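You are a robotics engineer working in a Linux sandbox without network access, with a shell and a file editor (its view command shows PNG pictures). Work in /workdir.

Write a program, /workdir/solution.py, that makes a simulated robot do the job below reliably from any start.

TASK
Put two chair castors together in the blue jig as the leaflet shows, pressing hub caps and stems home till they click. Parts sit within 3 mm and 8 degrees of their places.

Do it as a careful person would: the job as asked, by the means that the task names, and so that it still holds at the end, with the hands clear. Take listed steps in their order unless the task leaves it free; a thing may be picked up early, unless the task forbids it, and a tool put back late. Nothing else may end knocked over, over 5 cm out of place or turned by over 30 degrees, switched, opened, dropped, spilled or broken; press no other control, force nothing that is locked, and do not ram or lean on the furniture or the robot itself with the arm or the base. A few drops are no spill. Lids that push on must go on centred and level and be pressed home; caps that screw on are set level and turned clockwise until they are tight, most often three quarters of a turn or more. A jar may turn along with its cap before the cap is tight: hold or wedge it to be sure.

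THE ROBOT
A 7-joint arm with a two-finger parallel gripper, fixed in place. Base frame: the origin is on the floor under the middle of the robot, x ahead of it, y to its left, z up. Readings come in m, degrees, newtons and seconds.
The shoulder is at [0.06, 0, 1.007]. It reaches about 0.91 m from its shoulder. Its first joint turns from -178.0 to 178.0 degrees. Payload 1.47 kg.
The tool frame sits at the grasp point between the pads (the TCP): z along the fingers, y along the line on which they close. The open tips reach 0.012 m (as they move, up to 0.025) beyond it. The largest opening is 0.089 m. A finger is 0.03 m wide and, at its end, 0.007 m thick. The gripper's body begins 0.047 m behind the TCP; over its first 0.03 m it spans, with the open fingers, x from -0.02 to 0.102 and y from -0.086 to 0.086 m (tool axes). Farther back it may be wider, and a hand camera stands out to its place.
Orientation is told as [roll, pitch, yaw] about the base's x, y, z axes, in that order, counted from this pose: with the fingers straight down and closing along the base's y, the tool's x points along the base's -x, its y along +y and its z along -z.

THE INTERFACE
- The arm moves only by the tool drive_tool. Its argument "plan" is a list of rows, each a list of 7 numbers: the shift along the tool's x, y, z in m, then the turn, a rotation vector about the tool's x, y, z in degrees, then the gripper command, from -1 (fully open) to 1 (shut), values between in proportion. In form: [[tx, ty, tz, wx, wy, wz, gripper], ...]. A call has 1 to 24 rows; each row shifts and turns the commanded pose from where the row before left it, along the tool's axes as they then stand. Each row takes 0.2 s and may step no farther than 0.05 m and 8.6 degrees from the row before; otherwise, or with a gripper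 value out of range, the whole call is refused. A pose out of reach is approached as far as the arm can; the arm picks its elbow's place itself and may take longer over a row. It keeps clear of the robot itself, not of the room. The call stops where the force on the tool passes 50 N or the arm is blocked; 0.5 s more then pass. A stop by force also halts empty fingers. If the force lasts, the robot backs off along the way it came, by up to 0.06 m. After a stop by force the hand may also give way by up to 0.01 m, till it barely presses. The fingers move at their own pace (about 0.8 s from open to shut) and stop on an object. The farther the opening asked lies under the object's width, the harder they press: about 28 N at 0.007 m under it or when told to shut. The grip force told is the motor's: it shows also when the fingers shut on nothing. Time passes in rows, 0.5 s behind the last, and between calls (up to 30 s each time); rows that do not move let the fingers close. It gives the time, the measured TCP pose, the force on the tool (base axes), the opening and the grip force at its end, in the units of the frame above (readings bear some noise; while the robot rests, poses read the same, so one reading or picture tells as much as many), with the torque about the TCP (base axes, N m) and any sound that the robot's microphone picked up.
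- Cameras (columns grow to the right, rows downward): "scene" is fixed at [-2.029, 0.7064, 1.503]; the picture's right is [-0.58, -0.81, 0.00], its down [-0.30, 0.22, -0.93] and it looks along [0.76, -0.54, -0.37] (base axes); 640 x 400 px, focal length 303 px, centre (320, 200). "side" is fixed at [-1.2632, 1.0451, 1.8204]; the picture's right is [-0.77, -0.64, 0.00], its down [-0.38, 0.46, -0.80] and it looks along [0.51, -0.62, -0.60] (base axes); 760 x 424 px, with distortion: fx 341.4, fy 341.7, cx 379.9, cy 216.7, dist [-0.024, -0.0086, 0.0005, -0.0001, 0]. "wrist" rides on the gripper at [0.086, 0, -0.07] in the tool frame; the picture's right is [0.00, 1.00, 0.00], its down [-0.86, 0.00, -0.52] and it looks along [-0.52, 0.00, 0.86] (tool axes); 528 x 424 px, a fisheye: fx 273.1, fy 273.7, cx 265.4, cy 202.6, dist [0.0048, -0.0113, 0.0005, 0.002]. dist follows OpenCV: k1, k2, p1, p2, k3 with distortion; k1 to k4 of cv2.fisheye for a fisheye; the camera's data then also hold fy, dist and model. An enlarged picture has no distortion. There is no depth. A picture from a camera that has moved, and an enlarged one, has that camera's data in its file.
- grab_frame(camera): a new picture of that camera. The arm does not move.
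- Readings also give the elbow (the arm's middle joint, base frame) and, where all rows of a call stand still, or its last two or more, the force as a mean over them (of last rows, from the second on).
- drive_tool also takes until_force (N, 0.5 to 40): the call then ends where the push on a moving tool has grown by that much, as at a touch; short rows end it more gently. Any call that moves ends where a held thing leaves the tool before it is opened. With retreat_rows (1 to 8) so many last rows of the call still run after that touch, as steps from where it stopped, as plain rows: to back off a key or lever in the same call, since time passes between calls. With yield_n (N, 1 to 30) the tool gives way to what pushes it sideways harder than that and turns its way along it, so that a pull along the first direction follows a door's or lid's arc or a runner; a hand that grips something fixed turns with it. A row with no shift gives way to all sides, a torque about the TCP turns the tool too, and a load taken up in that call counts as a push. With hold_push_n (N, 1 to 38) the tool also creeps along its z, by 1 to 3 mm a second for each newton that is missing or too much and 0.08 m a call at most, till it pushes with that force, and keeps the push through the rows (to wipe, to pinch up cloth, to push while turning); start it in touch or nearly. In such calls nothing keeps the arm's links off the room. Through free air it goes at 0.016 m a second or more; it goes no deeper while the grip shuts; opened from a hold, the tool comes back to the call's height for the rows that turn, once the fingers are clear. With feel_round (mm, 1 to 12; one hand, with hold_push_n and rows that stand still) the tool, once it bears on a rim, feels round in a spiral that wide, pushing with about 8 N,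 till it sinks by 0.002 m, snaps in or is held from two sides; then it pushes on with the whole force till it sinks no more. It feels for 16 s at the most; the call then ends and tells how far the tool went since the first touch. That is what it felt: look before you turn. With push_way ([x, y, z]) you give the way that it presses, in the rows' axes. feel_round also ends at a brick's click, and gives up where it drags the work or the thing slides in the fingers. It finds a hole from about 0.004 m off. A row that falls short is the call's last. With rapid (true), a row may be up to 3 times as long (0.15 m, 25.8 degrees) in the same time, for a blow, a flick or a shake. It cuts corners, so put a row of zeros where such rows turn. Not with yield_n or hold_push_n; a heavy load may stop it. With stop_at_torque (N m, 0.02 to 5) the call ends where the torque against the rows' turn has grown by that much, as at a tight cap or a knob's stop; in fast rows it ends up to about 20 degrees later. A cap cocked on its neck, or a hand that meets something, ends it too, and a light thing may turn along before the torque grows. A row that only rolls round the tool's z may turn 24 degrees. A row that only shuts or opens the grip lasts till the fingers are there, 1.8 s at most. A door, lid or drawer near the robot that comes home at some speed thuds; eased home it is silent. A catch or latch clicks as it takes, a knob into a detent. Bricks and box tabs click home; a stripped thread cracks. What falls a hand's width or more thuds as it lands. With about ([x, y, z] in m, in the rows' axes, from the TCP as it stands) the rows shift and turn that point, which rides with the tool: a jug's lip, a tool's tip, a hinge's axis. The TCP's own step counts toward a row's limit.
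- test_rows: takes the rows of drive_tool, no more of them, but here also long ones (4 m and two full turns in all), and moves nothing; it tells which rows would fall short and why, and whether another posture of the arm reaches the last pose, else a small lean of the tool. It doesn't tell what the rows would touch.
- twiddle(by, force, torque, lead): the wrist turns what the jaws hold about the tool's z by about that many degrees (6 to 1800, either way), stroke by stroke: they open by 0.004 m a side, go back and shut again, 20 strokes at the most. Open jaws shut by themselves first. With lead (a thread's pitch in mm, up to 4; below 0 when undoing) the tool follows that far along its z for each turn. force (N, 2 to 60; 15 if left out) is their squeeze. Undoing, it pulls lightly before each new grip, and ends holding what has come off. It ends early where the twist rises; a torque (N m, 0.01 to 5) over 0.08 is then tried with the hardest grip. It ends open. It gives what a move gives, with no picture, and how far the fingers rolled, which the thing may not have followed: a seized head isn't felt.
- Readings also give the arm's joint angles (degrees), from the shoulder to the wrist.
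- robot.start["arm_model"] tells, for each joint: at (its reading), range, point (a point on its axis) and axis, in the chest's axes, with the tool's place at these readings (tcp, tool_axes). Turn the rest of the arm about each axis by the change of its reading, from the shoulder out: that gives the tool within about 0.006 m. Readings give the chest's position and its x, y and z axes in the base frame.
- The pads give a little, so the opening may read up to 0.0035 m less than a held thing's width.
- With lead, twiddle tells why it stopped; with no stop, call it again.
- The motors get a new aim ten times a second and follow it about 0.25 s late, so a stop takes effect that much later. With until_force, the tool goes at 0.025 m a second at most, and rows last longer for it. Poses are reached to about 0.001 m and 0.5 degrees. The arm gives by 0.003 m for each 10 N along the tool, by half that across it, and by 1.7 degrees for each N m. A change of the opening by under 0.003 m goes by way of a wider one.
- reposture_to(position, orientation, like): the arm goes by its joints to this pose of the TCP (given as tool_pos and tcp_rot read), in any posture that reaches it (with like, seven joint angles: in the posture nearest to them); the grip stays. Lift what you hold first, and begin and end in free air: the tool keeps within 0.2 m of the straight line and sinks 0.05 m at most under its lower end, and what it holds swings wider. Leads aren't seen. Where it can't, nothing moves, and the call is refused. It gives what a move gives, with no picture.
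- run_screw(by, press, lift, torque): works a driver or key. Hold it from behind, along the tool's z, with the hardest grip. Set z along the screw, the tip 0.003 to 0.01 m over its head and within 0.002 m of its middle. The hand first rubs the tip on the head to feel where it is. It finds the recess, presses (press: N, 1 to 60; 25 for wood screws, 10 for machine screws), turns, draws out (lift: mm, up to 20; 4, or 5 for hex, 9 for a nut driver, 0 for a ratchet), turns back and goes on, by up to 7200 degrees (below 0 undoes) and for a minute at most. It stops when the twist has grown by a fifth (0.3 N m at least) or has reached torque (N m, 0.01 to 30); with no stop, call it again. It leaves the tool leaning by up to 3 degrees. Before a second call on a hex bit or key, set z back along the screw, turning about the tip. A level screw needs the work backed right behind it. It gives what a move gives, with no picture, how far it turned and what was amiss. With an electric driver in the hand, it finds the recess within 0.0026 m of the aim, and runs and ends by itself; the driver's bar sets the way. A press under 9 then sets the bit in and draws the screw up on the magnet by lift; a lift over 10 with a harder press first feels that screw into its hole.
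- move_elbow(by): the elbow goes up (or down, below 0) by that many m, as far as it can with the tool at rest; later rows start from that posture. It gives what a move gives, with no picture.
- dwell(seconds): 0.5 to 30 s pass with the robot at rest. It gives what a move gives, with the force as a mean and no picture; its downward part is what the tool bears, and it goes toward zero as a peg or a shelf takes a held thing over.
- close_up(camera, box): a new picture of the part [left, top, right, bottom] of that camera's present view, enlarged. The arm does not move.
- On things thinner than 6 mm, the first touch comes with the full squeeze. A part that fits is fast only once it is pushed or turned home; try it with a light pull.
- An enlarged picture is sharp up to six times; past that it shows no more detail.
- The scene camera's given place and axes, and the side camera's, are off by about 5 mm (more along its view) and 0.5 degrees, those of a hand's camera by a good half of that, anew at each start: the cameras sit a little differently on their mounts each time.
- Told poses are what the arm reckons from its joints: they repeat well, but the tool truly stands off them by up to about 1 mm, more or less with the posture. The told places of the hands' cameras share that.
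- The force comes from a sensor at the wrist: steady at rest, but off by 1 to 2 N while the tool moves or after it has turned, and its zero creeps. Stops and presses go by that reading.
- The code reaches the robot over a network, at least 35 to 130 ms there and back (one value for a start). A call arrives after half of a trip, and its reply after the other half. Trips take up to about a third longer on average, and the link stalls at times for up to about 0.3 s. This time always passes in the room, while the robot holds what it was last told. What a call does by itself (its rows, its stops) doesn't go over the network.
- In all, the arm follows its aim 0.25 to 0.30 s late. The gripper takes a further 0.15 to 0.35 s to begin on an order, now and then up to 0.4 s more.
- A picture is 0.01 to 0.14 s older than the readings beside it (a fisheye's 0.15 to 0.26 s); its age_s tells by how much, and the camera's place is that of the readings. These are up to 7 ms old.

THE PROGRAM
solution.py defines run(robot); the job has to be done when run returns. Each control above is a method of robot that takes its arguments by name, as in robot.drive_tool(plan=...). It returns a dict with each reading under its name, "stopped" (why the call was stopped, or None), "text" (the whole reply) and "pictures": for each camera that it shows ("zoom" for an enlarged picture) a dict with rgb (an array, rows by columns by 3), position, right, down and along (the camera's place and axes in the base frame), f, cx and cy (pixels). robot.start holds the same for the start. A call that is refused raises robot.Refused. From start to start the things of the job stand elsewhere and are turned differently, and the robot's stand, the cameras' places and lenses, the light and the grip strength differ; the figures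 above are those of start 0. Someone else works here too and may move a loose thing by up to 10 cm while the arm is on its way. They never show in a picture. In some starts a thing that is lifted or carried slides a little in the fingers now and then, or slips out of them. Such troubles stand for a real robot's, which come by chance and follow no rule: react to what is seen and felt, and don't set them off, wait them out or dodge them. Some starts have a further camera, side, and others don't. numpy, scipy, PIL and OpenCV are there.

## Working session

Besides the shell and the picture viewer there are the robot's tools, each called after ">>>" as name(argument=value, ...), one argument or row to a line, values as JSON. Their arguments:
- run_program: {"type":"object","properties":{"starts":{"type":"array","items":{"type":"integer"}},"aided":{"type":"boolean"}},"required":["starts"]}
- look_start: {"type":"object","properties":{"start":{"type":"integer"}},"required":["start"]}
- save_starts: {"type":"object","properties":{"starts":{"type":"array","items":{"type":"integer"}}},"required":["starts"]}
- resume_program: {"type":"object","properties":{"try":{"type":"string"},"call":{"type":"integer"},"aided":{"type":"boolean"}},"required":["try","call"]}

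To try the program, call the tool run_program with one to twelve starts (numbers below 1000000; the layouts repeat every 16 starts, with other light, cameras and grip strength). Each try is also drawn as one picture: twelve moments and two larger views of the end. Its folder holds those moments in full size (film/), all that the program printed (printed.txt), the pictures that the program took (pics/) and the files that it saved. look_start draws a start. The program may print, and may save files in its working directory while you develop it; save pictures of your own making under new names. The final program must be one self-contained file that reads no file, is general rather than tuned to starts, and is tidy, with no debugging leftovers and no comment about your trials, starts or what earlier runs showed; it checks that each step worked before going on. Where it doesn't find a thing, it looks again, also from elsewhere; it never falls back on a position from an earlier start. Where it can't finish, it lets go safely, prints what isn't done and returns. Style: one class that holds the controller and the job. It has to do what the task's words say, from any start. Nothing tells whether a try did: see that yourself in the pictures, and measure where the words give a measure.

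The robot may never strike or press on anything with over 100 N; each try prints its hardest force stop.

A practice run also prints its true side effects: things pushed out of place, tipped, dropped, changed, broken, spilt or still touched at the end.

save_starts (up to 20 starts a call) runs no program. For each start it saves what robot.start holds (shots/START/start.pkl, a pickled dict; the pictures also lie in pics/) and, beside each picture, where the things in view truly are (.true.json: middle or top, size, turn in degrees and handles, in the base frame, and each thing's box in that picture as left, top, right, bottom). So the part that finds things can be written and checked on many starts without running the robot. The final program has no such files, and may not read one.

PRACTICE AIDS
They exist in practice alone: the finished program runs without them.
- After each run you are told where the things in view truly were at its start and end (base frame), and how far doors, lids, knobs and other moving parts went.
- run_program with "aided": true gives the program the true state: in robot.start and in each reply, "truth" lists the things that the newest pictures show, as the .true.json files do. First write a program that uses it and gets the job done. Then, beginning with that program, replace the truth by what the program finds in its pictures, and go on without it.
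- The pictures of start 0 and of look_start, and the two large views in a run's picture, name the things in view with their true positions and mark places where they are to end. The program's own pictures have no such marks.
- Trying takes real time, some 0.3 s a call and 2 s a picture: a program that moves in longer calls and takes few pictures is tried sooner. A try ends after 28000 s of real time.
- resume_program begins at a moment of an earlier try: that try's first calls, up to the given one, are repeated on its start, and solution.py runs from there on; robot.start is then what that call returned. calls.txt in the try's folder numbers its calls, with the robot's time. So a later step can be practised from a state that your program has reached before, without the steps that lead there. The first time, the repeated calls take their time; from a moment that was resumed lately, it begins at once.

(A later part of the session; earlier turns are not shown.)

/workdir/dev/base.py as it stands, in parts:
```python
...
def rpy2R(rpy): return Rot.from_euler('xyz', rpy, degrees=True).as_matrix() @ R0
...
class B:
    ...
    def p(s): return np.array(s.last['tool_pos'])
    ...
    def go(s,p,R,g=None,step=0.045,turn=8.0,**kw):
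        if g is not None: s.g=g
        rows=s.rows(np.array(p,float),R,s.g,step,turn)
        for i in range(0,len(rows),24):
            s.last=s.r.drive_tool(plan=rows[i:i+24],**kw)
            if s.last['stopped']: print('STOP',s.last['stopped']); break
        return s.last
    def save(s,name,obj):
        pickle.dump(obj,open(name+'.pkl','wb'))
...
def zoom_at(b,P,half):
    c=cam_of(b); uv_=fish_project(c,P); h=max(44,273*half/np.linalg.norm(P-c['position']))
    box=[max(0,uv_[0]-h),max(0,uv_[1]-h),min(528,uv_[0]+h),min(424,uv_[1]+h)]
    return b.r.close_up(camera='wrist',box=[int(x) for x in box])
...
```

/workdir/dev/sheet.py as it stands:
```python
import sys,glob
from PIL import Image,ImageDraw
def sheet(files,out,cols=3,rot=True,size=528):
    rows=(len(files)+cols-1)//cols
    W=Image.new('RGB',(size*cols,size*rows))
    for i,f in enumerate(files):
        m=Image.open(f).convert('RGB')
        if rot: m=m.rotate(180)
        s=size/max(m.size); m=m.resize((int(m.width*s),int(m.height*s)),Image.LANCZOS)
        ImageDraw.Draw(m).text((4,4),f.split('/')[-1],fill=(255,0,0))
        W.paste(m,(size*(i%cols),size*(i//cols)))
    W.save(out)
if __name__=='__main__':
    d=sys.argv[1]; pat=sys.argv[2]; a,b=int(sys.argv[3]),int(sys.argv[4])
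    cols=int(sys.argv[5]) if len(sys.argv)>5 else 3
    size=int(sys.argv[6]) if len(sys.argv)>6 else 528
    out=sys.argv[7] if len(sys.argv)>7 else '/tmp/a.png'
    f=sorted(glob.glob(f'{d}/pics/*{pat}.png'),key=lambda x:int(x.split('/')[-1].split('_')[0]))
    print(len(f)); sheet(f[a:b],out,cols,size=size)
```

```bash
cd /workdir; cat > /tmp/t2.py <<'E'
import pickle,json,numpy as np,sys
sys.path.insert(0,'dev')
from base import *
np.set_printoptions(precision=4,suppress=True,linewidth=200)
for s in list(range(32))+[39,40,43,46]:
    d=pickle.load(open(f'shots/{s}/start.pkl','rb')); w=d['pictures']['wrist']
    R=rpy2R(d['tcp_rot'])
    T={}
    for c in d['pictures']:
        t=json.load(open(f'shots/{s}/pics/000_{c}.true.json'))
        for x in t['things']: T[(x['name'],tuple(x['centre']))]=x
    print(s,d['tool_pos'],R.T@(w['position']-d['tool_pos']),R.T@w['along'],R.T@w['right'],w['f'],w['cx'],w['cy'],len(d['pictures']),[(k[1],T[k]['tilt']) for k in sorted(T) if 'cap' in k[0]])
E
python3 /tmp/t2.py
```

```text
0 [0.0542, 0.4255, 1.0653] [ 0.0868  0.0009 -0.0703] [-0.5176 -0.0008  0.8557] [0.0011 1.     0.0017] 273.1 265.4 202.6 3 [((0.314, 0.744, 0.736), 0), ((0.346, 0.532, 0.736), 0)]
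1 [0.3008, 0.3485, 1.0333] [ 0.0853  0.0006 -0.07  ] [-0.5169  0.0003  0.856 ] [-0.0008  1.     -0.0009] 273.1 265.4 202.6 3 [((0.317, 0.205, 0.736), 0), ((0.424, 0.213, 0.736), 0)]
2 [0.2675, 0.4401, 1.0145] [ 0.0867 -0.     -0.0702] [-0.5162 -0.      0.8565] [-0.      1.     -0.0001] 273.1 265.4 202.6 3 [((0.315, 0.4, 0.736), 0), ((0.365, 0.363, 0.736), 0)]
3 [0.256, 0.4137, 1.0599] [ 0.0858  0.0001 -0.0702] [-0.5168 -0.0001  0.8561] [-0.0009  1.     -0.0003] 273.1 265.4 202.6 3 [((0.39, 0.471, 0.736), 0), ((0.4, 0.689, 0.736), 0)]
4 [0.1392, 0.4697, 1.0285] [ 0.0857 -0.0005 -0.0701] [-0.5167  0.0013  0.8562] [ 0.0013  1.     -0.0008] 273.1 265.4 202.6 3 [((0.172, 0.467, 0.736), 0), ((0.287, 0.359, 0.736), 0)]
5 [0.2555, 0.2897, 1.025] [ 0.0871 -0.0001 -0.0701] [-0.5189  0.0008  0.8549] [ 0.0004  1.     -0.0006] 273.1 265.4 202.6 3 [((0.32, 0.755, 0.736), 0), ((0.525, 0.346, 0.736), 0)]
6 [0.3659, 0.3626, 1.09] [ 0.0862 -0.0006 -0.0704] [-0.5159 -0.0015  0.8566] [-0.0004  1.      0.0015] 273.1 265.4 202.6 3 [((0.201, 0.597, 0.736), 0), ((0.284, 0.425, 0.748), 0)]
7 [-0.0392, 0.3588, 1.0586] [ 0.0868 -0.0008 -0.0702] [-0.5183  0.0002  0.8552] [0.0007 1.     0.0002] 273.1 265.4 202.6 3 [((0.34, 0.725, 0.736), 0), ((0.405, 0.417, 0.742), 48)]
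8 [0.3364, 0.1574, 1.0884] [ 0.0856  0.0003 -0.0699] [-0.5167  0.0007  0.8562] [-0.0018  1.     -0.0019] 273.1 265.4 202.6 3 [((0.198, 0.527, 0.736), 0), ((0.41, 0.412, 0.742), 48)]
9 [0.3725, 0.1287, 1.0961] [ 0.0859  0.001  -0.0704] [-0.517   0.0004  0.8559] [ 0.0003  1.     -0.0002] 273.1 265.4 202.6 3 [((0.192, 0.518, 0.736), 0), ((0.354, 0.183, 0.736), 0)]
10 [0.1589, 0.3851, 1.0459] [ 0.0864  0.0011 -0.0704] [-0.5164  0.0008  0.8564] [ 0.0002  1.     -0.0009] 273.1 265.4 202.6 3 [((0.206, 0.384, 0.736), 0), ((0.206, 0.616, 0.736), 0)]
11 [-0.1003, 0.5, 1.034] [ 0.0866  0.0009 -0.0701] [-0.5172  0.0015  0.8558] [ 0.0005  1.     -0.0015] 273.1 265.4 202.6 3 [((0.305, 0.39, 0.736), 0)]
12 [-0.0116, 0.4791, 1.0506] [ 0.0855 -0.0001 -0.0703] [-0.5169  0.0007  0.856 ] [-0.0001  1.     -0.001 ] 273.1 265.4 202.6 3 [((0.207, 0.556, 0.736), 0), ((0.425, 0.28, 0.736), 0)]
13 [0.2059, 0.4317, 1.0865] [ 0.087  -0.0006 -0.0703] [-0.5181  0.0009  0.8553] [ 0.001   1.     -0.0005] 273.1 265.4 202.6 3 [((0.212, 0.313, 0.736), 0), ((0.286, 0.447, 0.736), 0)]
14 [0.4345, 0.2973, 1.0] [ 0.0866 -0.001  -0.0705] [-0.5163  0.0004  0.8564] [0.0015 1.     0.0004] 273.1 265.4 202.6 3 [((0.448, 0.44, 0.736), 0)]
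15 [0.1432, 0.3691, 1.0702] [ 0.0871  0.     -0.0701] [-0.5162  0.0011  0.8564] [ 0.0005  1.     -0.0009] 273.1 265.4 202.6 3 [((0.268, 0.592, 0.736), 0), ((0.291, 0.465, 0.748), 0)]
16 [0.0505, 0.4669, 1.0111] [ 0.0862  0.0006 -0.0701] [-0.5181  0.0016  0.8553] [ 0.0007  1.     -0.0014] 273.1 265.4 202.6 3 [((0.314, 0.744, 0.736), 0), ((0.346, 0.532, 0.736), 0)]
17 [0.046, 0.4676, 1.0901] [ 0.0869  0.0006 -0.0706] [-0.5173 -0.      0.8558] [-0.0004  1.     -0.0002] 273.1 265.4 202.6 3 [((0.317, 0.205, 0.736), 0), ((0.424, 0.213, 0.736), 0)]
18 [0.2456, 0.3784, 0.9939] [ 0.0871 -0.0003 -0.0699] [-0.5188 -0.0002  0.855 ] [-0.0004  1.     -0.    ] 273.1 265.4 202.6 3 [((0.315, 0.4, 0.736), 0), ((0.365, 0.363, 0.736), 0)]
19 [-0.0046, 0.4102, 0.9972] [ 0.0868 -0.0009 -0.0698] [-0.518  -0.0003  0.8554] [-0.0006  1.      0.    ] 273.1 265.4 202.6 3 [((0.39, 0.471, 0.736), 0)]
20 [0.0119, 0.4561, 1.0556] [ 0.0867 -0.0006 -0.0704] [-0.5165 -0.0013  0.8563] [0.0013 1.     0.0023] 273.1 265.4 202.6 3 [((0.172, 0.467, 0.736), 0), ((0.287, 0.359, 0.736), 0)]
21 [0.4191, 0.2663, 1.0813] [ 0.0871 -0.0001 -0.07  ] [-0.517   0.0016  0.856 ] [ 0.003   1.     -0.0001] 273.1 265.4 202.6 3 [((0.32, 0.755, 0.736), 0), ((0.525, 0.346, 0.736), 0)]
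22 [0.3599, 0.1183, 1.0614] [ 0.0855 -0.0006 -0.0701] [-0.519   0.0012  0.8547] [ 0.0007  1.     -0.0011] 273.1 265.4 202.6 3 [((0.201, 0.597, 0.736), 0), ((0.284, 0.425, 0.748), 0)]
23 [-0.0016, 0.4958, 1.0675] [ 0.0864  0.0012 -0.0704] [-0.5174  0.0015  0.8557] [ 0.0009  1.     -0.0011] 273.1 265.4 202.6 3 [((0.405, 0.417, 0.742), 48)]
24 [0.0028, 0.5117, 1.0277] [ 0.0856  0.0001 -0.0702] [-0.5173 -0.001   0.8558] [0.0016 1.     0.0022] 273.1 265.4 202.6 3 [((0.198, 0.527, 0.736), 0), ((0.41, 0.412, 0.742), 48)]
25 [0.1911, 0.4666, 1.0059] [ 0.0867  0.0007 -0.0702] [-0.517   0.0008  0.856 ] [ 0.0003  1.     -0.0008] 273.1 265.4 202.6 3 [((0.192, 0.518, 0.736), 0), ((0.354, 0.183, 0.736), 0)]
26 [0.3856, 0.3128, 0.9992] [ 0.0861 -0.0013 -0.0702] [-0.5173  0.0007  0.8558] [-0.0013  1.     -0.0015] 273.1 265.4 202.6 3 [((0.206, 0.384, 0.736), 0), ((0.206, 0.616, 0.736), 0)]
27 [0.1164, 0.3965, 1.0687] [ 0.0871  0.     -0.0703] [-0.5162  0.0003  0.8565] [ 0.0004  1.     -0.0001] 273.1 265.4 202.6 3 [((0.305, 0.39, 0.736), 0), ((0.334, 0.187, 0.736), 0)]
28 [0.1911, 0.3703, 1.0069] [ 0.0857  0.0004 -0.0701] [-0.5182 -0.0019  0.8552] [-0.0003  1.      0.002 ] 273.1 265.4 202.6 3 [((0.207, 0.556, 0.736), 0), ((0.425, 0.28, 0.736), 0)]
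29 [0.4749, 0.2442, 1.0083] [ 0.0855 -0.0008 -0.0701] [-0.5167 -0.0014  0.8561] [-0.0012  1.      0.0009] 273.1 265.4 202.6 3 [((0.212, 0.313, 0.736), 0), ((0.286, 0.447, 0.736), 0)]
30 [0.3711, 0.2762, 1.0699] [ 0.0867 -0.0006 -0.0703] [-0.5176  0.0016  0.8557] [-0.0001  1.     -0.0018] 273.1 265.4 202.6 3 [((0.075, 0.374, 0.736), 0), ((0.448, 0.44, 0.736), 0)]
31 [-0.0655, 0.3768, 1.0142] [ 0.0857 -0.0003 -0.0702] [-0.517  -0.0005  0.856 ] [-0.0013  1.     -0.0002] 273.1 265.4 202.6 3 [((0.291, 0.465, 0.748), 0)]
39 [0.3702, 0.3218, 1.0772] [ 0.0868 -0.0011 -0.0702] [-0.5183  0.0002  0.8552] [0.0007 1.     0.0002] 273.1 265.4 202.6 3 [((0.34, 0.725, 0.736), 0), ((0.405, 0.417, 0.742), 48)]
40 [0.071, 0.4237, 1.0712] [ 0.0862 -0.0012 -0.0704] [-0.5164 -0.0003  0.8563] [0.     1.     0.0003] 273.1 265.4 202.6 3 [((0.198, 0.527, 0.736), 0), ((0.41, 0.412, 0.742), 48)]
43 [0.4498, 0.2882, 1.0293] [ 0.0856 -0.0002 -0.0701] [-0.5188 -0.0009  0.8549] [-0.0015  1.      0.0002] 273.1 265.4 202.6 3 [((0.305, 0.39, 0.736), 0), ((0.334, 0.187, 0.736), 0)]
46 [0.4209, 0.3288, 1.0553] [ 0.0855  0.0002 -0.0703] [-0.5185  0.0008  0.8551] [-0.0003  1.     -0.0011] 273.1 265.4 202.6 3 [((0.075, 0.374, 0.736), 0), ((0.448, 0.44, 0.736), 0)]
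```

```bash
cd /workdir; cat > dev/v0.py <<'E'
import numpy as np, cv2
from scipy.spatial.transform import Rotation as Rot
class View:
    def __init__(s,pic,cal=np.zeros(6)):
        s.pic=pic; s.rgb=pic['rgb']
        A=np.column_stack([pic['right'],pic['down'],pic['along']])
        s.A0=Rot.from_matrix(A).as_matrix(); s.p0=np.array(pic['position'])
        s.f=pic['f']; s.fy=pic.get('fy',s.f); s.c=np.array([pic['cx'],pic['cy']])
        s.k=pic['dist'] if pic.get('model')=='fisheye' else None
        s.set(cal)
    def set(s,cal):
        s.A=s.A0@Rot.from_rotvec(cal[3:]).as_matrix(); s.p=s.p0+s.A0@cal[:3]
    def project(s,P):
        d=(np.asarray(P)-s.p)@s.A
        if s.k is None: return d[...,:2]/d[...,2:]*[s.f,s.fy]+s.c-0.5
        r=np.hypot(d[...,0],d[...,1])+1e-12; th=np.arctan2(r,d[...,2]); t2=th*th; k=s.k
        td=th*(1+t2*(k[0]+t2*(k[1]+t2*(k[2]+t2*k[3]))))
        return d[...,:2]*(td/r)[...,None]*[s.f,s.fy]+s.c-0.5
    def ray(s,px):
        m=(np.asarray(px,float)+0.5-s.c)/[s.f,s.fy]
        if s.k is not None:
            r=np.linalg.norm(m,axis=-1,keepdims=True)+1e-12; th=r.copy(); k=s.k
            for _ in range(5):
                t2=th*th; th=r/(1+t2*(k[0]+t2*(k[1]+t2*(k[2]+t2*k[3]))))
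            m=m*np.tan(th)/r
        d=np.concatenate([m,np.ones(m.shape[:-1]+(1,))],-1)@s.A.T
        return d/np.linalg.norm(d,axis=-1,keepdims=True)
    def on_plane(s,px,z):
        d=s.ray(px); return s.p+d*((z-s.p[2])/d[...,2])[...,None]
def hand_mask(shape):
    m=np.zeros(shape[:2],np.uint8)
    left=np.array([[130,228],[168,228],[185,290],[170,350],[264,362],[264,424],[0,424],[0,360],[60,305],[95,290]])
    for poly in (left,left*[-1,1]+[528,0]): cv2.fillPoly(m,[poly.astype(np.int32)],1)
    return m>0
def find_jig(view,z=0.744,res=0.004):
    g=np.arange(-0.6,0.6,res)
    X,Y=np.meshgrid(g+view.p[0],g+view.p[1])
    px=view.project(np.dstack([X,Y,np.full_like(X,z)])).astype(np.float32)
    L=np.log(cv2.GaussianBlur(view.rgb.astype(np.float32),(0,0),1.0)+4)
    b=L[...,2]-L[...,0]
    b-=np.median(b[395:420,200:330])
    h,w=b.shape; yy,xx=np.mgrid[:h,:w]
    ok=~hand_mask(b.shape)&(np.hypot(xx-view.c[0],yy-view.c[1])<285)
    blue=np.where(ok,np.where(b>0.3,1.0,-1.0),0).astype(np.float32)
    top=cv2.remap(blue,px[...,0],px[...,1],cv2.INTER_LINEAR,borderValue=0)
    best=(-9,)
    n=int(0.16/res); k=np.arange(-n,n+1)*res; kx,ky=np.meshgrid(k,k)
    for a in np.radians(np.arange(0,180,3)):
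        u=np.abs(kx*np.cos(a)+ky*np.sin(a)); v=np.abs(-kx*np.sin(a)+ky*np.cos(a))
        inner=(u<0.12)&(v<0.06); ring=(u<0.136)&(v<0.076)&~inner
        K=(inner/inner.sum()-0.5*ring/ring.sum()).astype(np.float32)
        S=cv2.filter2D(top,-1,K,borderType=cv2.BORDER_CONSTANT)
        i=np.unravel_index(S.argmax(),S.shape)
        if S[i]>best[0]: best=(S[i],X[i],Y[i],a)
    return best,top
E
cat > /tmp/t3.py <<'E'
import pickle,json,numpy as np,sys,time
sys.path.insert(0,'dev')
from v0 import *
from base import U,V
for s in list(range(32))+[39,40,43,46]:
    d=pickle.load(open(f'shots/{s}/start.pkl','rb')); w=d['pictures']['wrist']
    t=time.time();(sc,x,y,a),top=find_jig(View(w))
    print(s,'%.2f u %.3f v %.3f a %.0f'%(sc,np.dot([x,y,0],U),np.dot([x,y,0],V),np.degrees(a)),round(time.time()-t,2))
E
python3 /tmp/t3.py
```

```text
0 0.85 u -0.124 v 0.683 a 135 0.17
1 1.36 u -0.024 v 0.594 a 135 0.16
2 1.33 u -0.172 v 0.597 a 135 0.16
3 1.31 u -0.172 v 0.695 a 135 0.16
4 1.28 u -0.068 v 0.545 a 135 0.16
5 1.23 u -0.173 v 0.643 a 135 0.16
6 1.35 u -0.118 v 0.694 a 135 0.16
7 0.45 u -0.028 v 0.682 a 138 0.17
8 1.24 u -0.064 v 0.696 a 135 0.16
9 1.27 u -0.118 v 0.597 a 135 0.15
10 1.14 u -0.069 v 0.647 a 135 0.16
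11 1.16 u -0.172 v 0.598 a 135 0.16
12 1.18 u -0.079 v 0.638 a 135 0.16
13 1.33 u -0.071 v 0.595 a 135 0.16
14 0.83 u -0.167 v 0.546 a 135 0.16
15 0.93 u -0.120 v 0.685 a 135 0.16
16 0.96 u -0.118 v 0.696 a 138 0.16
17 1.18 u -0.021 v 0.596 a 135 0.16
18 1.32 u -0.169 v 0.592 a 135 0.16
19 0.50 u -0.116 v 0.740 a 48 0.16
20 1.31 u -0.069 v 0.541 a 135 0.16
21 1.27 u -0.168 v 0.649 a 135 0.16
22 1.18 u -0.113 v 0.693 a 135 0.17
23 1.14 u -0.077 v 0.688 a 135 0.17
24 1.09 u -0.075 v 0.694 a 135 0.16
25 1.32 u -0.124 v 0.594 a 135 0.16
26 1.28 u -0.065 v 0.647 a 135 0.17
27 1.28 u -0.172 v 0.592 a 135 0.16
28 1.04 u -0.069 v 0.642 a 135 0.16
29 1.22 u -0.061 v 0.600 a 135 0.16
30 1.30 u -0.172 v 0.546 a 135 0.16
31 0.45 u -0.119 v 0.680 a 132 0.16
39 1.26 u -0.069 v 0.696 a 135 0.16
40 1.02 u -0.066 v 0.690 a 135 0.16
43 1.05 u -0.161 v 0.603 a 132 0.16
46 1.00 u -0.168 v 0.552 a 135 0.16
```

```bash
cd /workdir; cat > dev/e3.py <<'E'
def run(robot):
    b=B(robot)
    (sc,x,y,a),_=find_jig(View(robot.start['pictures']['wrist']))
    J=np.array([x,y,0.744]); print(J,sc)
    log=[]
    def still(): b.last=robot.dwell(seconds=0.6)
    def rec(tag,r):
        pic=list(r['pictures'].values())[0]
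        log.append(dict(tag=tag,pic=pic,st={k:v for k,v in b.last.items() if k not in('pictures','truth')}))
    def at(p,R,g=None):
        b.go(p,R,g); a=b.p; still(); c=b.p; still()
        print('want',np.round(p,4),'first',np.round((a-p)*1e3,1),np.round((c-p)*1e3,1),np.round((b.p-p)*1e3,1),b.last['tcp_rot'],b.last['joint angles'])
    b.go(J+[0,0,0.25],rpy2R([0,0,0]))
    for yaw in (0,-45,-90,-135,-180,-225,-270):
        at(J+[0,0,0.16],rpy2R([0,0,yaw])); rec(('yaw',yaw),zoom_at(b,J,0.135))
    at(J+[0,0,0.16],rpy2R([0,0,-180]))
    R=rpy2R([0,0,-135])
    for h in (0.09,0.25):
        at(J+[0,0,h],R); rec(('h',h),zoom_at(b,J,0.125))
    for ax in (U,-U,V,-V):
        T=Rot.from_rotvec(ax*20,degrees=True).as_matrix()
        at(J+T@[0,0,0.16],T@R); rec(('tilt',ax),zoom_at(b,J,0.135))
    for d in (U*0.1,-U*0.1,-V*0.1):
        at(J+d+[0,0,0.16],R); rec(('shift',d),zoom_at(b,J,0.135))
    at(J-U*0.2-V*0.08+[0,0,0.13],R)
    for g in (-1,-0.5,0,0.5,0.8,1):
        b.g=g; b.last=robot.drive_tool(plan=[[0,0,0,0,0,0,g]]); still()
        print(g,b.last['finger_gap'],b.last['grasp_force'],b.last['t'])
        rec(('fing',g),robot.close_up(camera='wrist',box=[130,150,400,420]))
    b.save('log',log)
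E
cat dev/base.py dev/v0.py dev/e3.py > solution.py
```

```text
(no output)
```

>>> run_program(
  starts=[0,4,8],
)

```text
start 0: the program ran to its end; ended at 94 s after 89 calls; force stops 0; side effects: none; picture: runs/005_start0/film.png
truly, at the start (base frame, m): castor axle middle [0.088, 0.564, 0.759], turned -103.0 degrees; grey castor wheel middle [0.159, 0.616, 0.739], turned -40.0 degrees; grey castor wheel middle [0.089, 0.655, 0.739], turned 135.0 degrees; castor body middle [0.222, 0.703, 0.757], turned -45.0 degrees; brake disc middle [0.245, 0.488, 0.752], turned -42.0 degrees; castor axle middle [0.276, 0.37, 0.759], turned -28.0 degrees; grey castor wheel middle [0.478, 0.316, 0.739], turned 136.0 degrees; grey castor wheel middle [0.546, 0.277, 0.739], turned 48.0 degrees; castor body middle [0.539, 0.435, 0.757], turned -42.0 degrees; brake disc middle [0.337, 0.405, 0.752], turned -42.0 degrees; hub cap middle [0.314, 0.744, 0.736], turned -144.0 degrees; castor stem middle [0.224, 0.529, 0.758], turned -42.0 degrees; hub cap middle [0.346, 0.532, 0.736], turned 38.0 degrees; castor stem middle [0.38, 0.388, 0.758], turned -42.0 degrees; castor parts board middle [0.302, 0.458, 0.743], turned -42.0 degrees
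truly, at the end (base frame, m): castor axle middle [0.088, 0.564, 0.759], turned -103.0 degrees; grey castor wheel middle [0.159, 0.616, 0.739], turned -40.0 degrees; grey castor wheel middle [0.089, 0.655, 0.739], turned 135.0 degrees; castor body middle [0.222, 0.703, 0.757], turned -45.0 degrees; brake disc middle [0.245, 0.488, 0.752], turned -42.0 degrees; castor axle middle [0.276, 0.37, 0.759], turned -28.0 degrees; grey castor wheel middle [0.478, 0.316, 0.739], turned 136.0 degrees; grey castor wheel middle [0.546, 0.277, 0.739], turned 48.0 degrees; castor body middle [0.539, 0.435, 0.757], turned -42.0 degrees; brake disc middle [0.337, 0.405, 0.752], turned -42.0 degrees; hub cap middle [0.314, 0.744, 0.736], turned -144.0 degrees; castor stem middle [0.224, 0.529, 0.758], turned -42.0 degrees; hub cap middle [0.346, 0.532, 0.736], turned 38.0 degrees; castor stem middle [0.38, 0.388, 0.758], turned -42.0 degrees; body rest middle [0.225, 0.707, 0.745], turned -45.0 degrees; phone middle [0.129, 0.838, 0.812], turned 45.0 degrees
.0]
want [0.3954 0.5704 0.904 ] first [ 0.4  0.5 -0.1] [ 0.4  0.4 -0.2] [ 0.4  0.4 -0.2] [0.0, 0.0, -90.2] [75.3, 45.3, -26.4, 65.6, 19.4, 73.2, -39.6]
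want [0.3954 0.5704 0.904 ] first [ 0.4 -0.8 -0.3] [ 0.3 -0.6  0.1] [ 0.4 -0.6  0. ] [-0.1, 0.1, -135.0] [79.8, 46.9, -34.4, 65.9, 25.4, 74.2, 2.3]
want [0.3954 0.5704 0.904 ] first [-0.6  0.3 -0.1] [-0.6  0.4  0.1] [-0.6  0.4  0.1] [-0.2, 0.1, -179.9] [84.0, 49.4, -42.6, 65.4, 31.9, 76.0, 44.6]
want [0.3954 0.5704 0.904 ] first [ 0.3 -0.3 -0.2] [ 0.4 -0.3 -0.2] [ 0.4 -0.3 -0.2] [0.2, 0.0, 135.0] [85.8, 51.6, -47.5, 64.3, 36.2, 78.2, 88.0]
want [0.3954 0.5704 0.904 ] first [-0.1  0.2 -0.1] [-0.3 -0.   0. ] [-0.3 -0.1  0. ] [0.0, 0.1, 90.0] [88.6, 54.5, -54.3, 63.9, 42.0, 80.3, 130.8]
want [0.3954 0.5704 0.904 ] first [-0.5  0.3  0. ] [-0.4  0.2 -0.1] [-0.4  0.2 -0.1] [0.0, 0.2, 179.8] [83.8, 49.5, -42.3, 65.1, 31.7, 76.1, 45.0]
want [0.3954 0.5704 0.834 ] first [-0.2 -0.   0.2] [-0.4  0.1 -0.1] [-0.4  0.1 -0.1] [0.2, -0.1, -134.9] [80.7, 51.0, -33.6, 70.9, 27.9, 66.2, 0.7]
want [0.3954 0.5704 0.994 ] first [ 0.3 -0.9  0.2] [ 0.3 -0.9 -0.2] [ 0.3 -0.9 -0.1] [-0.3, 0.0, -134.9] [74.7, 46.3, -32.7, 50.2, 23.3, 88.6, 5.1]
want [0.3567 0.5317 0.8944] first [ 0.7  0.9 -0.4] [ 0.6  0.9 -0.4] [ 0.6  0.9 -0.4] [0.0, 20.0, -135.2] [100.4, 25.2, -41.3, 110.7, 18.5, 31.8, 5.6]
want [0.4341 0.6091 0.8944] first [-25.6 -25.7  -0.3] [-25.7 -25.6  -0.3] [-25.7 -25.6  -0.2] [0.0, -6.9, -134.7] [63.4, 66.7, -21.7, 25.3, 21.0, 96.4, 9.0]
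want [0.4341 0.5317 0.8944] first [-0.5 -0.7 -0.2] [-0.5 -0.4  0. ] [-0.5 -0.4  0. ] [-19.6, 0.2, -135.4] [62.0, 39.5, -19.6, 76.7, 34.6, 68.5, -11.7]
want [0.3567 0.6091 0.8944] first [-0.7  0.5  0.8] [ 0.1 -0.2  0.5] [ 0.1 -0.2  0.6] [19.6, -0.2, -134.9] [78.1, 66.0, -28.7, 30.2, 7.6, 93.7, 18.8]
want [0.4661 0.4997 0.904 ] first [-0.7  1.1 -0.5] [-0.7  1.  -0.4] [-0.7  1.  -0.4] [0.1, 0.1, -134.7] [69.5, 40.9, -27.8, 73.6, 18.9, 70.0, -4.2]
want [0.3247 0.6411 0.904 ] first [-0.7  0.3 -0.2] [-0.4  0.3  0.3] [-0.6  0.3  0.3] [0.1, 0.1, -135.0] [77.2, 55.1, -22.0, 47.0, 18.1, 80.4, 16.0]
want [0.3247 0.4997 0.904 ] first [ 1.4  0.1 -0.3] [ 1.3  0.2 -0.2] [ 1.3  0.2 -0.2] [0.1, -0.1, -135.4] [87.4, 24.4, -29.8, 99.0, 13.6, 60.4, 8.4]
want [0.1974 0.6553 0.874 ] first [-0.8 -0.7  1.2] [-0.5 -0.9  1.7] [-0.5 -0.9  1.6] [-0.1, -0.1, -134.9] [91.7, 47.5, -22.8, 65.6, 17.7, 70.1, 24.6]
-1 0.0887 0.0 81.3
-0.5 0.0668 0.0 83.8
0 0.0448 0.0 86.4
0.5 0.022 0.0 89.1
0.8 0.0079 0.0 91.5
1 0.0 22.4 93.9

start 4: the program ran to its end; ended at 96 s after 89 calls; force stops 0; side effects: none; picture: runs/005_start4/film.png
truly, at the start (base frame, m): castor axle middle [0.13, 0.32, 0.759], turned -118.0 degrees; grey castor wheel middle [0.095, 0.446, 0.739], turned -45.0 degrees; grey castor wheel middle [0.021, 0.507, 0.739], turned -43.0 degrees; castor body middle [0.136, 0.549, 0.757], turned -39.0 degrees; brake disc middle [0.166, 0.353, 0.752], turned -45.0 degrees; castor axle middle [0.035, 0.427, 0.759], turned 164.0 degrees; grey castor wheel middle [0.34, 0.177, 0.739], turned -48.0 degrees; grey castor wheel middle [0.397, 0.115, 0.739], turned 164.0 degrees; castor body middle [0.447, 0.241, 0.757], turned -40.0 degrees; brake disc middle [0.254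, 0.265, 0.752], turned -45.0 degrees; hub cap middle [0.287, 0.359, 0.736], turned -128.0 degrees; castor stem middle [0.147, 0.395, 0.758], turned -45.0 degrees; hub cap middle [0.172, 0.467, 0.736], turned 136.0 degrees; castor stem middle [0.296, 0.246, 0.758], turned -45.0 degrees; body rest middle [0.139, 0.554, 0.745], turned -39.0 degrees; phone middle [0.059, 0.697, 0.812], turned 45.0 degrees
truly, at the end (base frame, m): castor axle middle [0.13, 0.32, 0.759], turned -118.0 degrees; grey castor wheel middle [0.095, 0.446, 0.739], turned -45.0 degrees; grey castor wheel middle [0.021, 0.507, 0.739], turned -43.0 degrees; castor body middle [0.136, 0.549, 0.757], turned -39.0 degrees; brake disc middle [0.166, 0.353, 0.752], turned -45.0 degrees; grey castor wheel middle [0.34, 0.177, 0.739], turned -48.0 degrees; grey castor wheel middle [0.397, 0.115, 0.739], turned 164.0 degrees; castor body middle [0.447, 0.241, 0.757], turned -40.0 degrees; brake disc middle [0.254, 0.265, 0.752], turned -45.0 degrees; hub cap middle [0.287, 0.359, 0.736], turned -128.0 degrees; castor stem middle [0.147, 0.395, 0.758], turned -45.0 degrees; hub cap middle [0.172, 0.467, 0.736], turned 136.0 degrees; castor stem middle [0.296, 0.246, 0.758], turned -45.0 degrees; body rest middle [0.139, 0.554, 0.745], turned -39.0 degrees; phone middle [0.059, 0.697, 0.812], turned 45.0 degrees; display tablet middle [0.025, 0.73, 0.811], turned 45.0 degrees
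.4, 3.6, 55.4, -80.2]
want [0.3375 0.4332 0.904 ] first [-0.2 -0.9 -0.2] [-0.3 -0.5  0.6] [-0.3 -0.6  0.7] [0.0, 0.1, -90.0] [72.7, 12.4, -16.3, 112.8, 4.2, 55.3, -35.7]
want [0.3375 0.4332 0.904 ] first [ 0.1 -0.2 -0.1] [ 0.2 -0.3 -0.1] [ 0.2 -0.3 -0.1] [-0.1, 0.1, -134.8] [79.4, 13.1, -23.6, 112.7, 6.4, 55.3, 7.6]
want [0.3375 0.4332 0.904 ] first [-0.   0.4 -0.8] [-0.1  0.3 -0.9] [-0.1  0.3 -0.9] [0.3, 0.1, 179.7] [82.5, 13.7, -26.8, 112.4, 7.2, 55.7, 52.6]
want [0.3375 0.4332 0.904 ] first [0.3 0.2 0.3] [0.7 0.4 0.7] [0.7 0.4 0.7] [-0.3, -0.2, 135.1] [88.9, 14.3, -33.9, 112.6, 9.8, 55.5, 95.2]
want [0.3375 0.4332 0.904 ] first [-0.8 -0.1 -0.4] [-0.6 -0.1 -0.3] [-0.6 -0.1 -0.3] [0.0, 0.2, 89.9] [92.7, 15.2, -38.0, 112.3, 11.0, 56.2, 139.6]
want [0.3375 0.4332 0.904 ] first [-0.5 -0.4 -0.4] [-0.8 -0.1 -0.5] [-0.8 -0.1 -0.5] [0.1, 0.2, -180.0] [82.9, 13.5, -27.1, 112.6, 7.1, 55.5, 52.4]
want [0.3375 0.4332 0.834 ] first [ 0.1 -0.4 -0.3] [0.1 0.1 0.1] [0.1 0.1 0. ] [-0.2, -0.3, -135.1] [77.2, 19.7, -21.1, 116.4, 10.0, 45.9, 5.3]
want [0.3375 0.4332 0.994 ] first [-0.1 -0.5 -0.6] [-0.1 -0.3  0.2] [-0.1 -0.4  0.2] [0.2, 0.2, -134.6] [77.0, 7.9, -20.8, 103.6, 2.8, 68.9, 10.0]
want [0.2988 0.3945 0.8944] first [-0.5  0.5  0.4] [-0.3  0.6 -0.2] [-0.3  0.6 -0.2] [-0.2, 19.9, -135.4] [76.5, -6.3, -17.1, 143.5, -16.3, 23.9, 28.5]
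want [0.3762 0.4719 0.8944] first [-0.8  0.5  0.6] [-0.6  0.3  0.7] [-0.6  0.3  0.7] [0.2, -19.7, -135.0] [67.3, 41.9, -19.6, 69.2, 14.5, 90.9, 2.7]
want [0.3762 0.3945 0.8944] first [ 0.9 -0.1  0.1] [0.9 0.2 0. ] [0.9 0.1 0. ] [-20.0, -0.4, -134.9] [61.7, 13.0, -19.3, 115.1, 29.2, 57.5, -19.2]
want [0.2988 0.4719 0.8944] first [-0.6 -0.2  0.5] [-0.5 -0.3  0.5] [-0.6 -0.3  0.5] [19.8, 0.5, -135.2] [88.5, 22.3, -20.9, 102.0, -11.5, 65.1, 29.5]
want [0.4082 0.3625 0.904 ] first [ 0.1  1.3 -0.9] [ 0.2  1.3 -0.9] [ 0.2  1.3 -0.9] [0.3, -0.5, -135.0] [68.8, 11.6, -23.8, 114.6, 5.2, 55.4, -2.6]
want [0.2668 0.5039 0.904 ] first [ 1.5 -1.8  0.9] [ 1.3 -1.7  0.9] [ 1.3 -1.7  0.9] [-0.2, 0.1, -134.8] [82.6, 18.0, -16.9, 105.3, 6.2, 57.5, 18.0]
want [0.2668 0.3625 0.904 ] first [-0.4  0.8  0.6] [-0.7  1.3  0.6] [-0.7  1.3  0.6] [-0.1, 0.1, -134.8] [79.1, -5.6, -18.4, 133.8, -2.1, 51.4, 16.9]
want [0.1395 0.5181 0.874 ] first [-0.3  0.5 -0.7] [ 0.4  0.  -0.4] [ 0.4  0.  -0.4] [0.0, -0.1, -135.4] [91.2, 16.5, -10.7, 112.3, 3.9, 51.5, 33.8]
-1 0.0888 0.0 82.9
-0.5 0.0668 0.0 85.7
0 0.0448 0.0 88.2
0.5 0.022 0.2 91.0
0.8 0.008 0.0 93.5
1 0.0 22.9 96.1

start 8: the program ran to its end; ended at 92 s after 89 calls; force stops 0; side effects: none; picture: runs/005_start8/film.png
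truly, at the start (base frame, m): castor axle middle [0.295, 0.566, 0.759], turned -55.0 degrees; grey castor wheel middle [0.203, 0.622, 0.739], turned -13.0 degrees; grey castor wheel middle [0.105, 0.657, 0.739], turned 63.0 degrees; castor body middle [0.307, 0.69, 0.757], turned -37.0 degrees; brake disc middle [0.272, 0.459, 0.752], turned -45.0 degrees; castor axle middle [0.38, 0.48, 0.759], turned -13.0 degrees; grey castor wheel middle [0.461, 0.286, 0.739], turned -141.0 degrees; grey castor wheel middle [0.537, 0.215, 0.739], turned 32.0 degrees; castor body middle [0.586, 0.378, 0.757], turned -55.0 degrees; brake disc middle [0.36, 0.371, 0.752], turned -45.0 degrees; hub cap middle [0.198, 0.527, 0.736], turned 169.0 degrees; castor stem middle [0.253, 0.501, 0.758], turned -45.0 degrees; hub cap middle [0.41, 0.412, 0.742], turned -34.0 degrees; castor stem middle [0.402, 0.352, 0.758], turned -45.0 degrees; stylus box middle [0.594, 0.174, 0.738], turned -45.0 degrees; castor parts board middle [0.327, 0.426, 0.743], turned -45.0 degrees
truly, at the end (base frame, m): castor axle middle [0.295, 0.566, 0.759], turned -55.0 degrees; grey castor wheel middle [0.203, 0.622, 0.739], turned -13.0 degrees; grey castor wheel middle [0.105, 0.657, 0.739], turned 63.0 degrees; castor body middle [0.307, 0.69, 0.757], turned -37.0 degrees; brake disc middle [0.272, 0.459, 0.752], turned -45.0 degrees; castor axle middle [0.38, 0.48, 0.759], turned -13.0 degrees; grey castor wheel middle [0.461, 0.286, 0.739], turned -141.0 degrees; grey castor wheel middle [0.537, 0.215, 0.739], turned 32.0 degrees; castor body middle [0.586, 0.378, 0.757], turned -55.0 degrees; brake disc middle [0.36, 0.371, 0.752], turned -45.0 degrees; hub cap middle [0.198, 0.527, 0.736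], turned 169.0 degrees; castor stem middle [0.253, 0.501, 0.758], turned -45.0 degrees; hub cap middle [0.41, 0.412, 0.742], turned -34.0 degrees; castor stem middle [0.402, 0.352, 0.758], turned -45.0 degrees; body rest middle [0.309, 0.695, 0.745], turned -37.0 degrees; phone middle [0.165, 0.803, 0.812], turned 45.0 degrees
28.0, 65.8, 20.5, 73.2, -90.3]
want [0.4468 0.5376 0.904 ] first [ 0.7 -0.   0.3] [ 0.5 -0.1  0.2] [ 0.5 -0.1  0.2] [0.0, 0.1, -89.8] [75.1, 47.6, -35.9, 65.2, 26.7, 74.8, -48.5]
want [0.4468 0.5376 0.904 ] first [-0.7  0.7  0.4] [-0.2  0.3  0.3] [-0.2  0.3  0.2] [-0.2, 0.0, -135.1] [77.5, 49.3, -41.0, 64.7, 31.0, 76.2, -5.0]
want [0.4468 0.5376 0.904 ] first [ 0.1 -0.2  0.3] [ 0.2 -0.2  0.6] [ 0.2 -0.3  0.5] [0.1, 0.0, 179.9] [80.7, 51.9, -48.0, 64.1, 36.5, 78.3, 37.8]
want [0.4468 0.5376 0.904 ] first [ 0.3 -0.4 -0.2] [ 0.1 -0.3 -0.2] [ 0.1 -0.3 -0.2] [0.0, -0.1, 135.1] [83.4, 54.6, -54.6, 64.0, 42.5, 80.2, 80.3]
want [0.4468 0.5376 0.904 ] first [-0.2  0.2  0.2] [-0.2  0.2  0.4] [-0.2  0.2  0.4] [-0.2, 0.1, 90.0] [85.6, 57.6, -60.9, 63.4, 47.9, 82.6, 123.6]
want [0.4468 0.5376 0.904 ] first [-0.1  0.9 -0.9] [-0.3  1.  -0.4] [-0.3  1.1 -0.4] [0.1, -0.2, -179.9] [80.9, 52.6, -48.9, 63.5, 37.6, 78.9, 37.3]
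want [0.4468 0.5376 0.834 ] first [ 0.7 -0.6 -0.3] [ 0.4 -0.2  0.1] [ 0.4 -0.2  0.1] [0.1, -0.2, -135.1] [78.9, 53.7, -40.7, 69.9, 34.3, 68.5, -7.2]
want [0.4468 0.5376 0.994 ] first [-1.2 -1.4 -0.8] [-1.  -1.3 -0.4] [-1.  -1.4 -0.4] [0.2, 0.1, -135.1] [73.8, 48.6, -42.9, 50.0, 30.5, 90.1, -2.5]
want [0.4081 0.4989 0.8944] first [0.4 1.3 1. ] [0.7 0.7 0.1] [0.7 0.7 0.1] [-0.4, 20.3, -135.1] [101.7, 28.2, -49.9, 110.7, 31.5, 33.3, -9.8]
want [0.4855 0.5763 0.8944] first [-27.2 -26.4  -0.5] [-27.4 -26.1  -0.5] [-27.4 -26.1  -0.6] [-0.2, -6.8, -135.0] [59.6, 66.4, -25.6, 26.6, 23.9, 96.1, 3.5]
want [0.4855 0.4989 0.8944] first [ 0.8 -0.3  0. ] [ 0.5 -0.1  0.1] [ 0.6 -0.1  0.1] [-19.7, 0.1, -134.9] [56.9, 43.5, -22.0, 70.2, 36.2, 73.8, -16.8]
want [0.4081 0.5763 0.8944] first [0.2 0.3 0.4] [0.6 0.  0. ] [0.6 0.  0. ] [19.9, -0.2, -135.2] [78.6, 59.6, -33.0, 44.9, 8.9, 85.6, 13.1]
want [0.5175 0.4669 0.904 ] first [-0.2  0.3  0. ] [-0.3  0.5  0. ] [-0.3  0.4  0. ] [0.2, 0.2, -134.7] [64.6, 43.7, -30.1, 69.7, 21.3, 71.8, -10.4]
want [0.3761 0.6083 0.904 ] first [ 1.5 -0.2  1. ] [0.4 0.9 0.3] [0.4 0.9 0.3] [0.0, -0.2, -135.1] [75.2, 53.4, -27.1, 51.4, 21.9, 79.5, 9.1]
want [0.3761 0.4669 0.904 ] first [ 0.2  0.  -0.2] [ 0.2 -0.1 -0.1] [ 0.2 -0.1 -0.1] [-0.1, -0.1, -135.0] [85.3, 24.9, -34.5, 99.5, 16.1, 60.6, 0.3]
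want [0.2488 0.6225 0.874 ] first [0.8 0.4 1. ] [0.9 0.3 1. ] [0.9 0.3 1. ] [0.0, 0.3, -134.9] [91.1, 43.7, -27.3, 73.8, 20.1, 66.9, 17.6]
-1 0.0888 0.1 78.7
-0.5 0.0668 0.2 82.0
0 0.0448 0.0 84.5
0.5 0.022 0.1 87.1
0.8 0.008 0.1 89.5
1 0.0 22.5 91.8
```

```bash
cd /workdir; ls runs/*; cat runs/004*/printed.txt
```

```text
runs/002_start0:
calls.txt
film
film.png
pics
printed.txt
solution.py

runs/003_start0:
calls.txt
film
film.png
pics
printed.txt
solution.py

runs/005_start0:
calls.txt
film
film.png
log.pkl
pics
printed.txt
solution.py

runs/005_start4:
calls.txt
film
film.png
log.pkl
pics
printed.txt
solution.py

runs/005_start8:
calls.txt
film
film.png
log.pkl
pics
printed.txt
solution.pycat: 'runs/004*/printed.txt': No such file or directory
```

```bash
cd /workdir; python3 dev/sheet.py runs/005_start8 zoom 0 16 4 450 /tmp/a.png;python3 dev/sheet.py runs/005_start4 zoom 16 22 3 528 /tmp/b.png
```

```text
22
22
```

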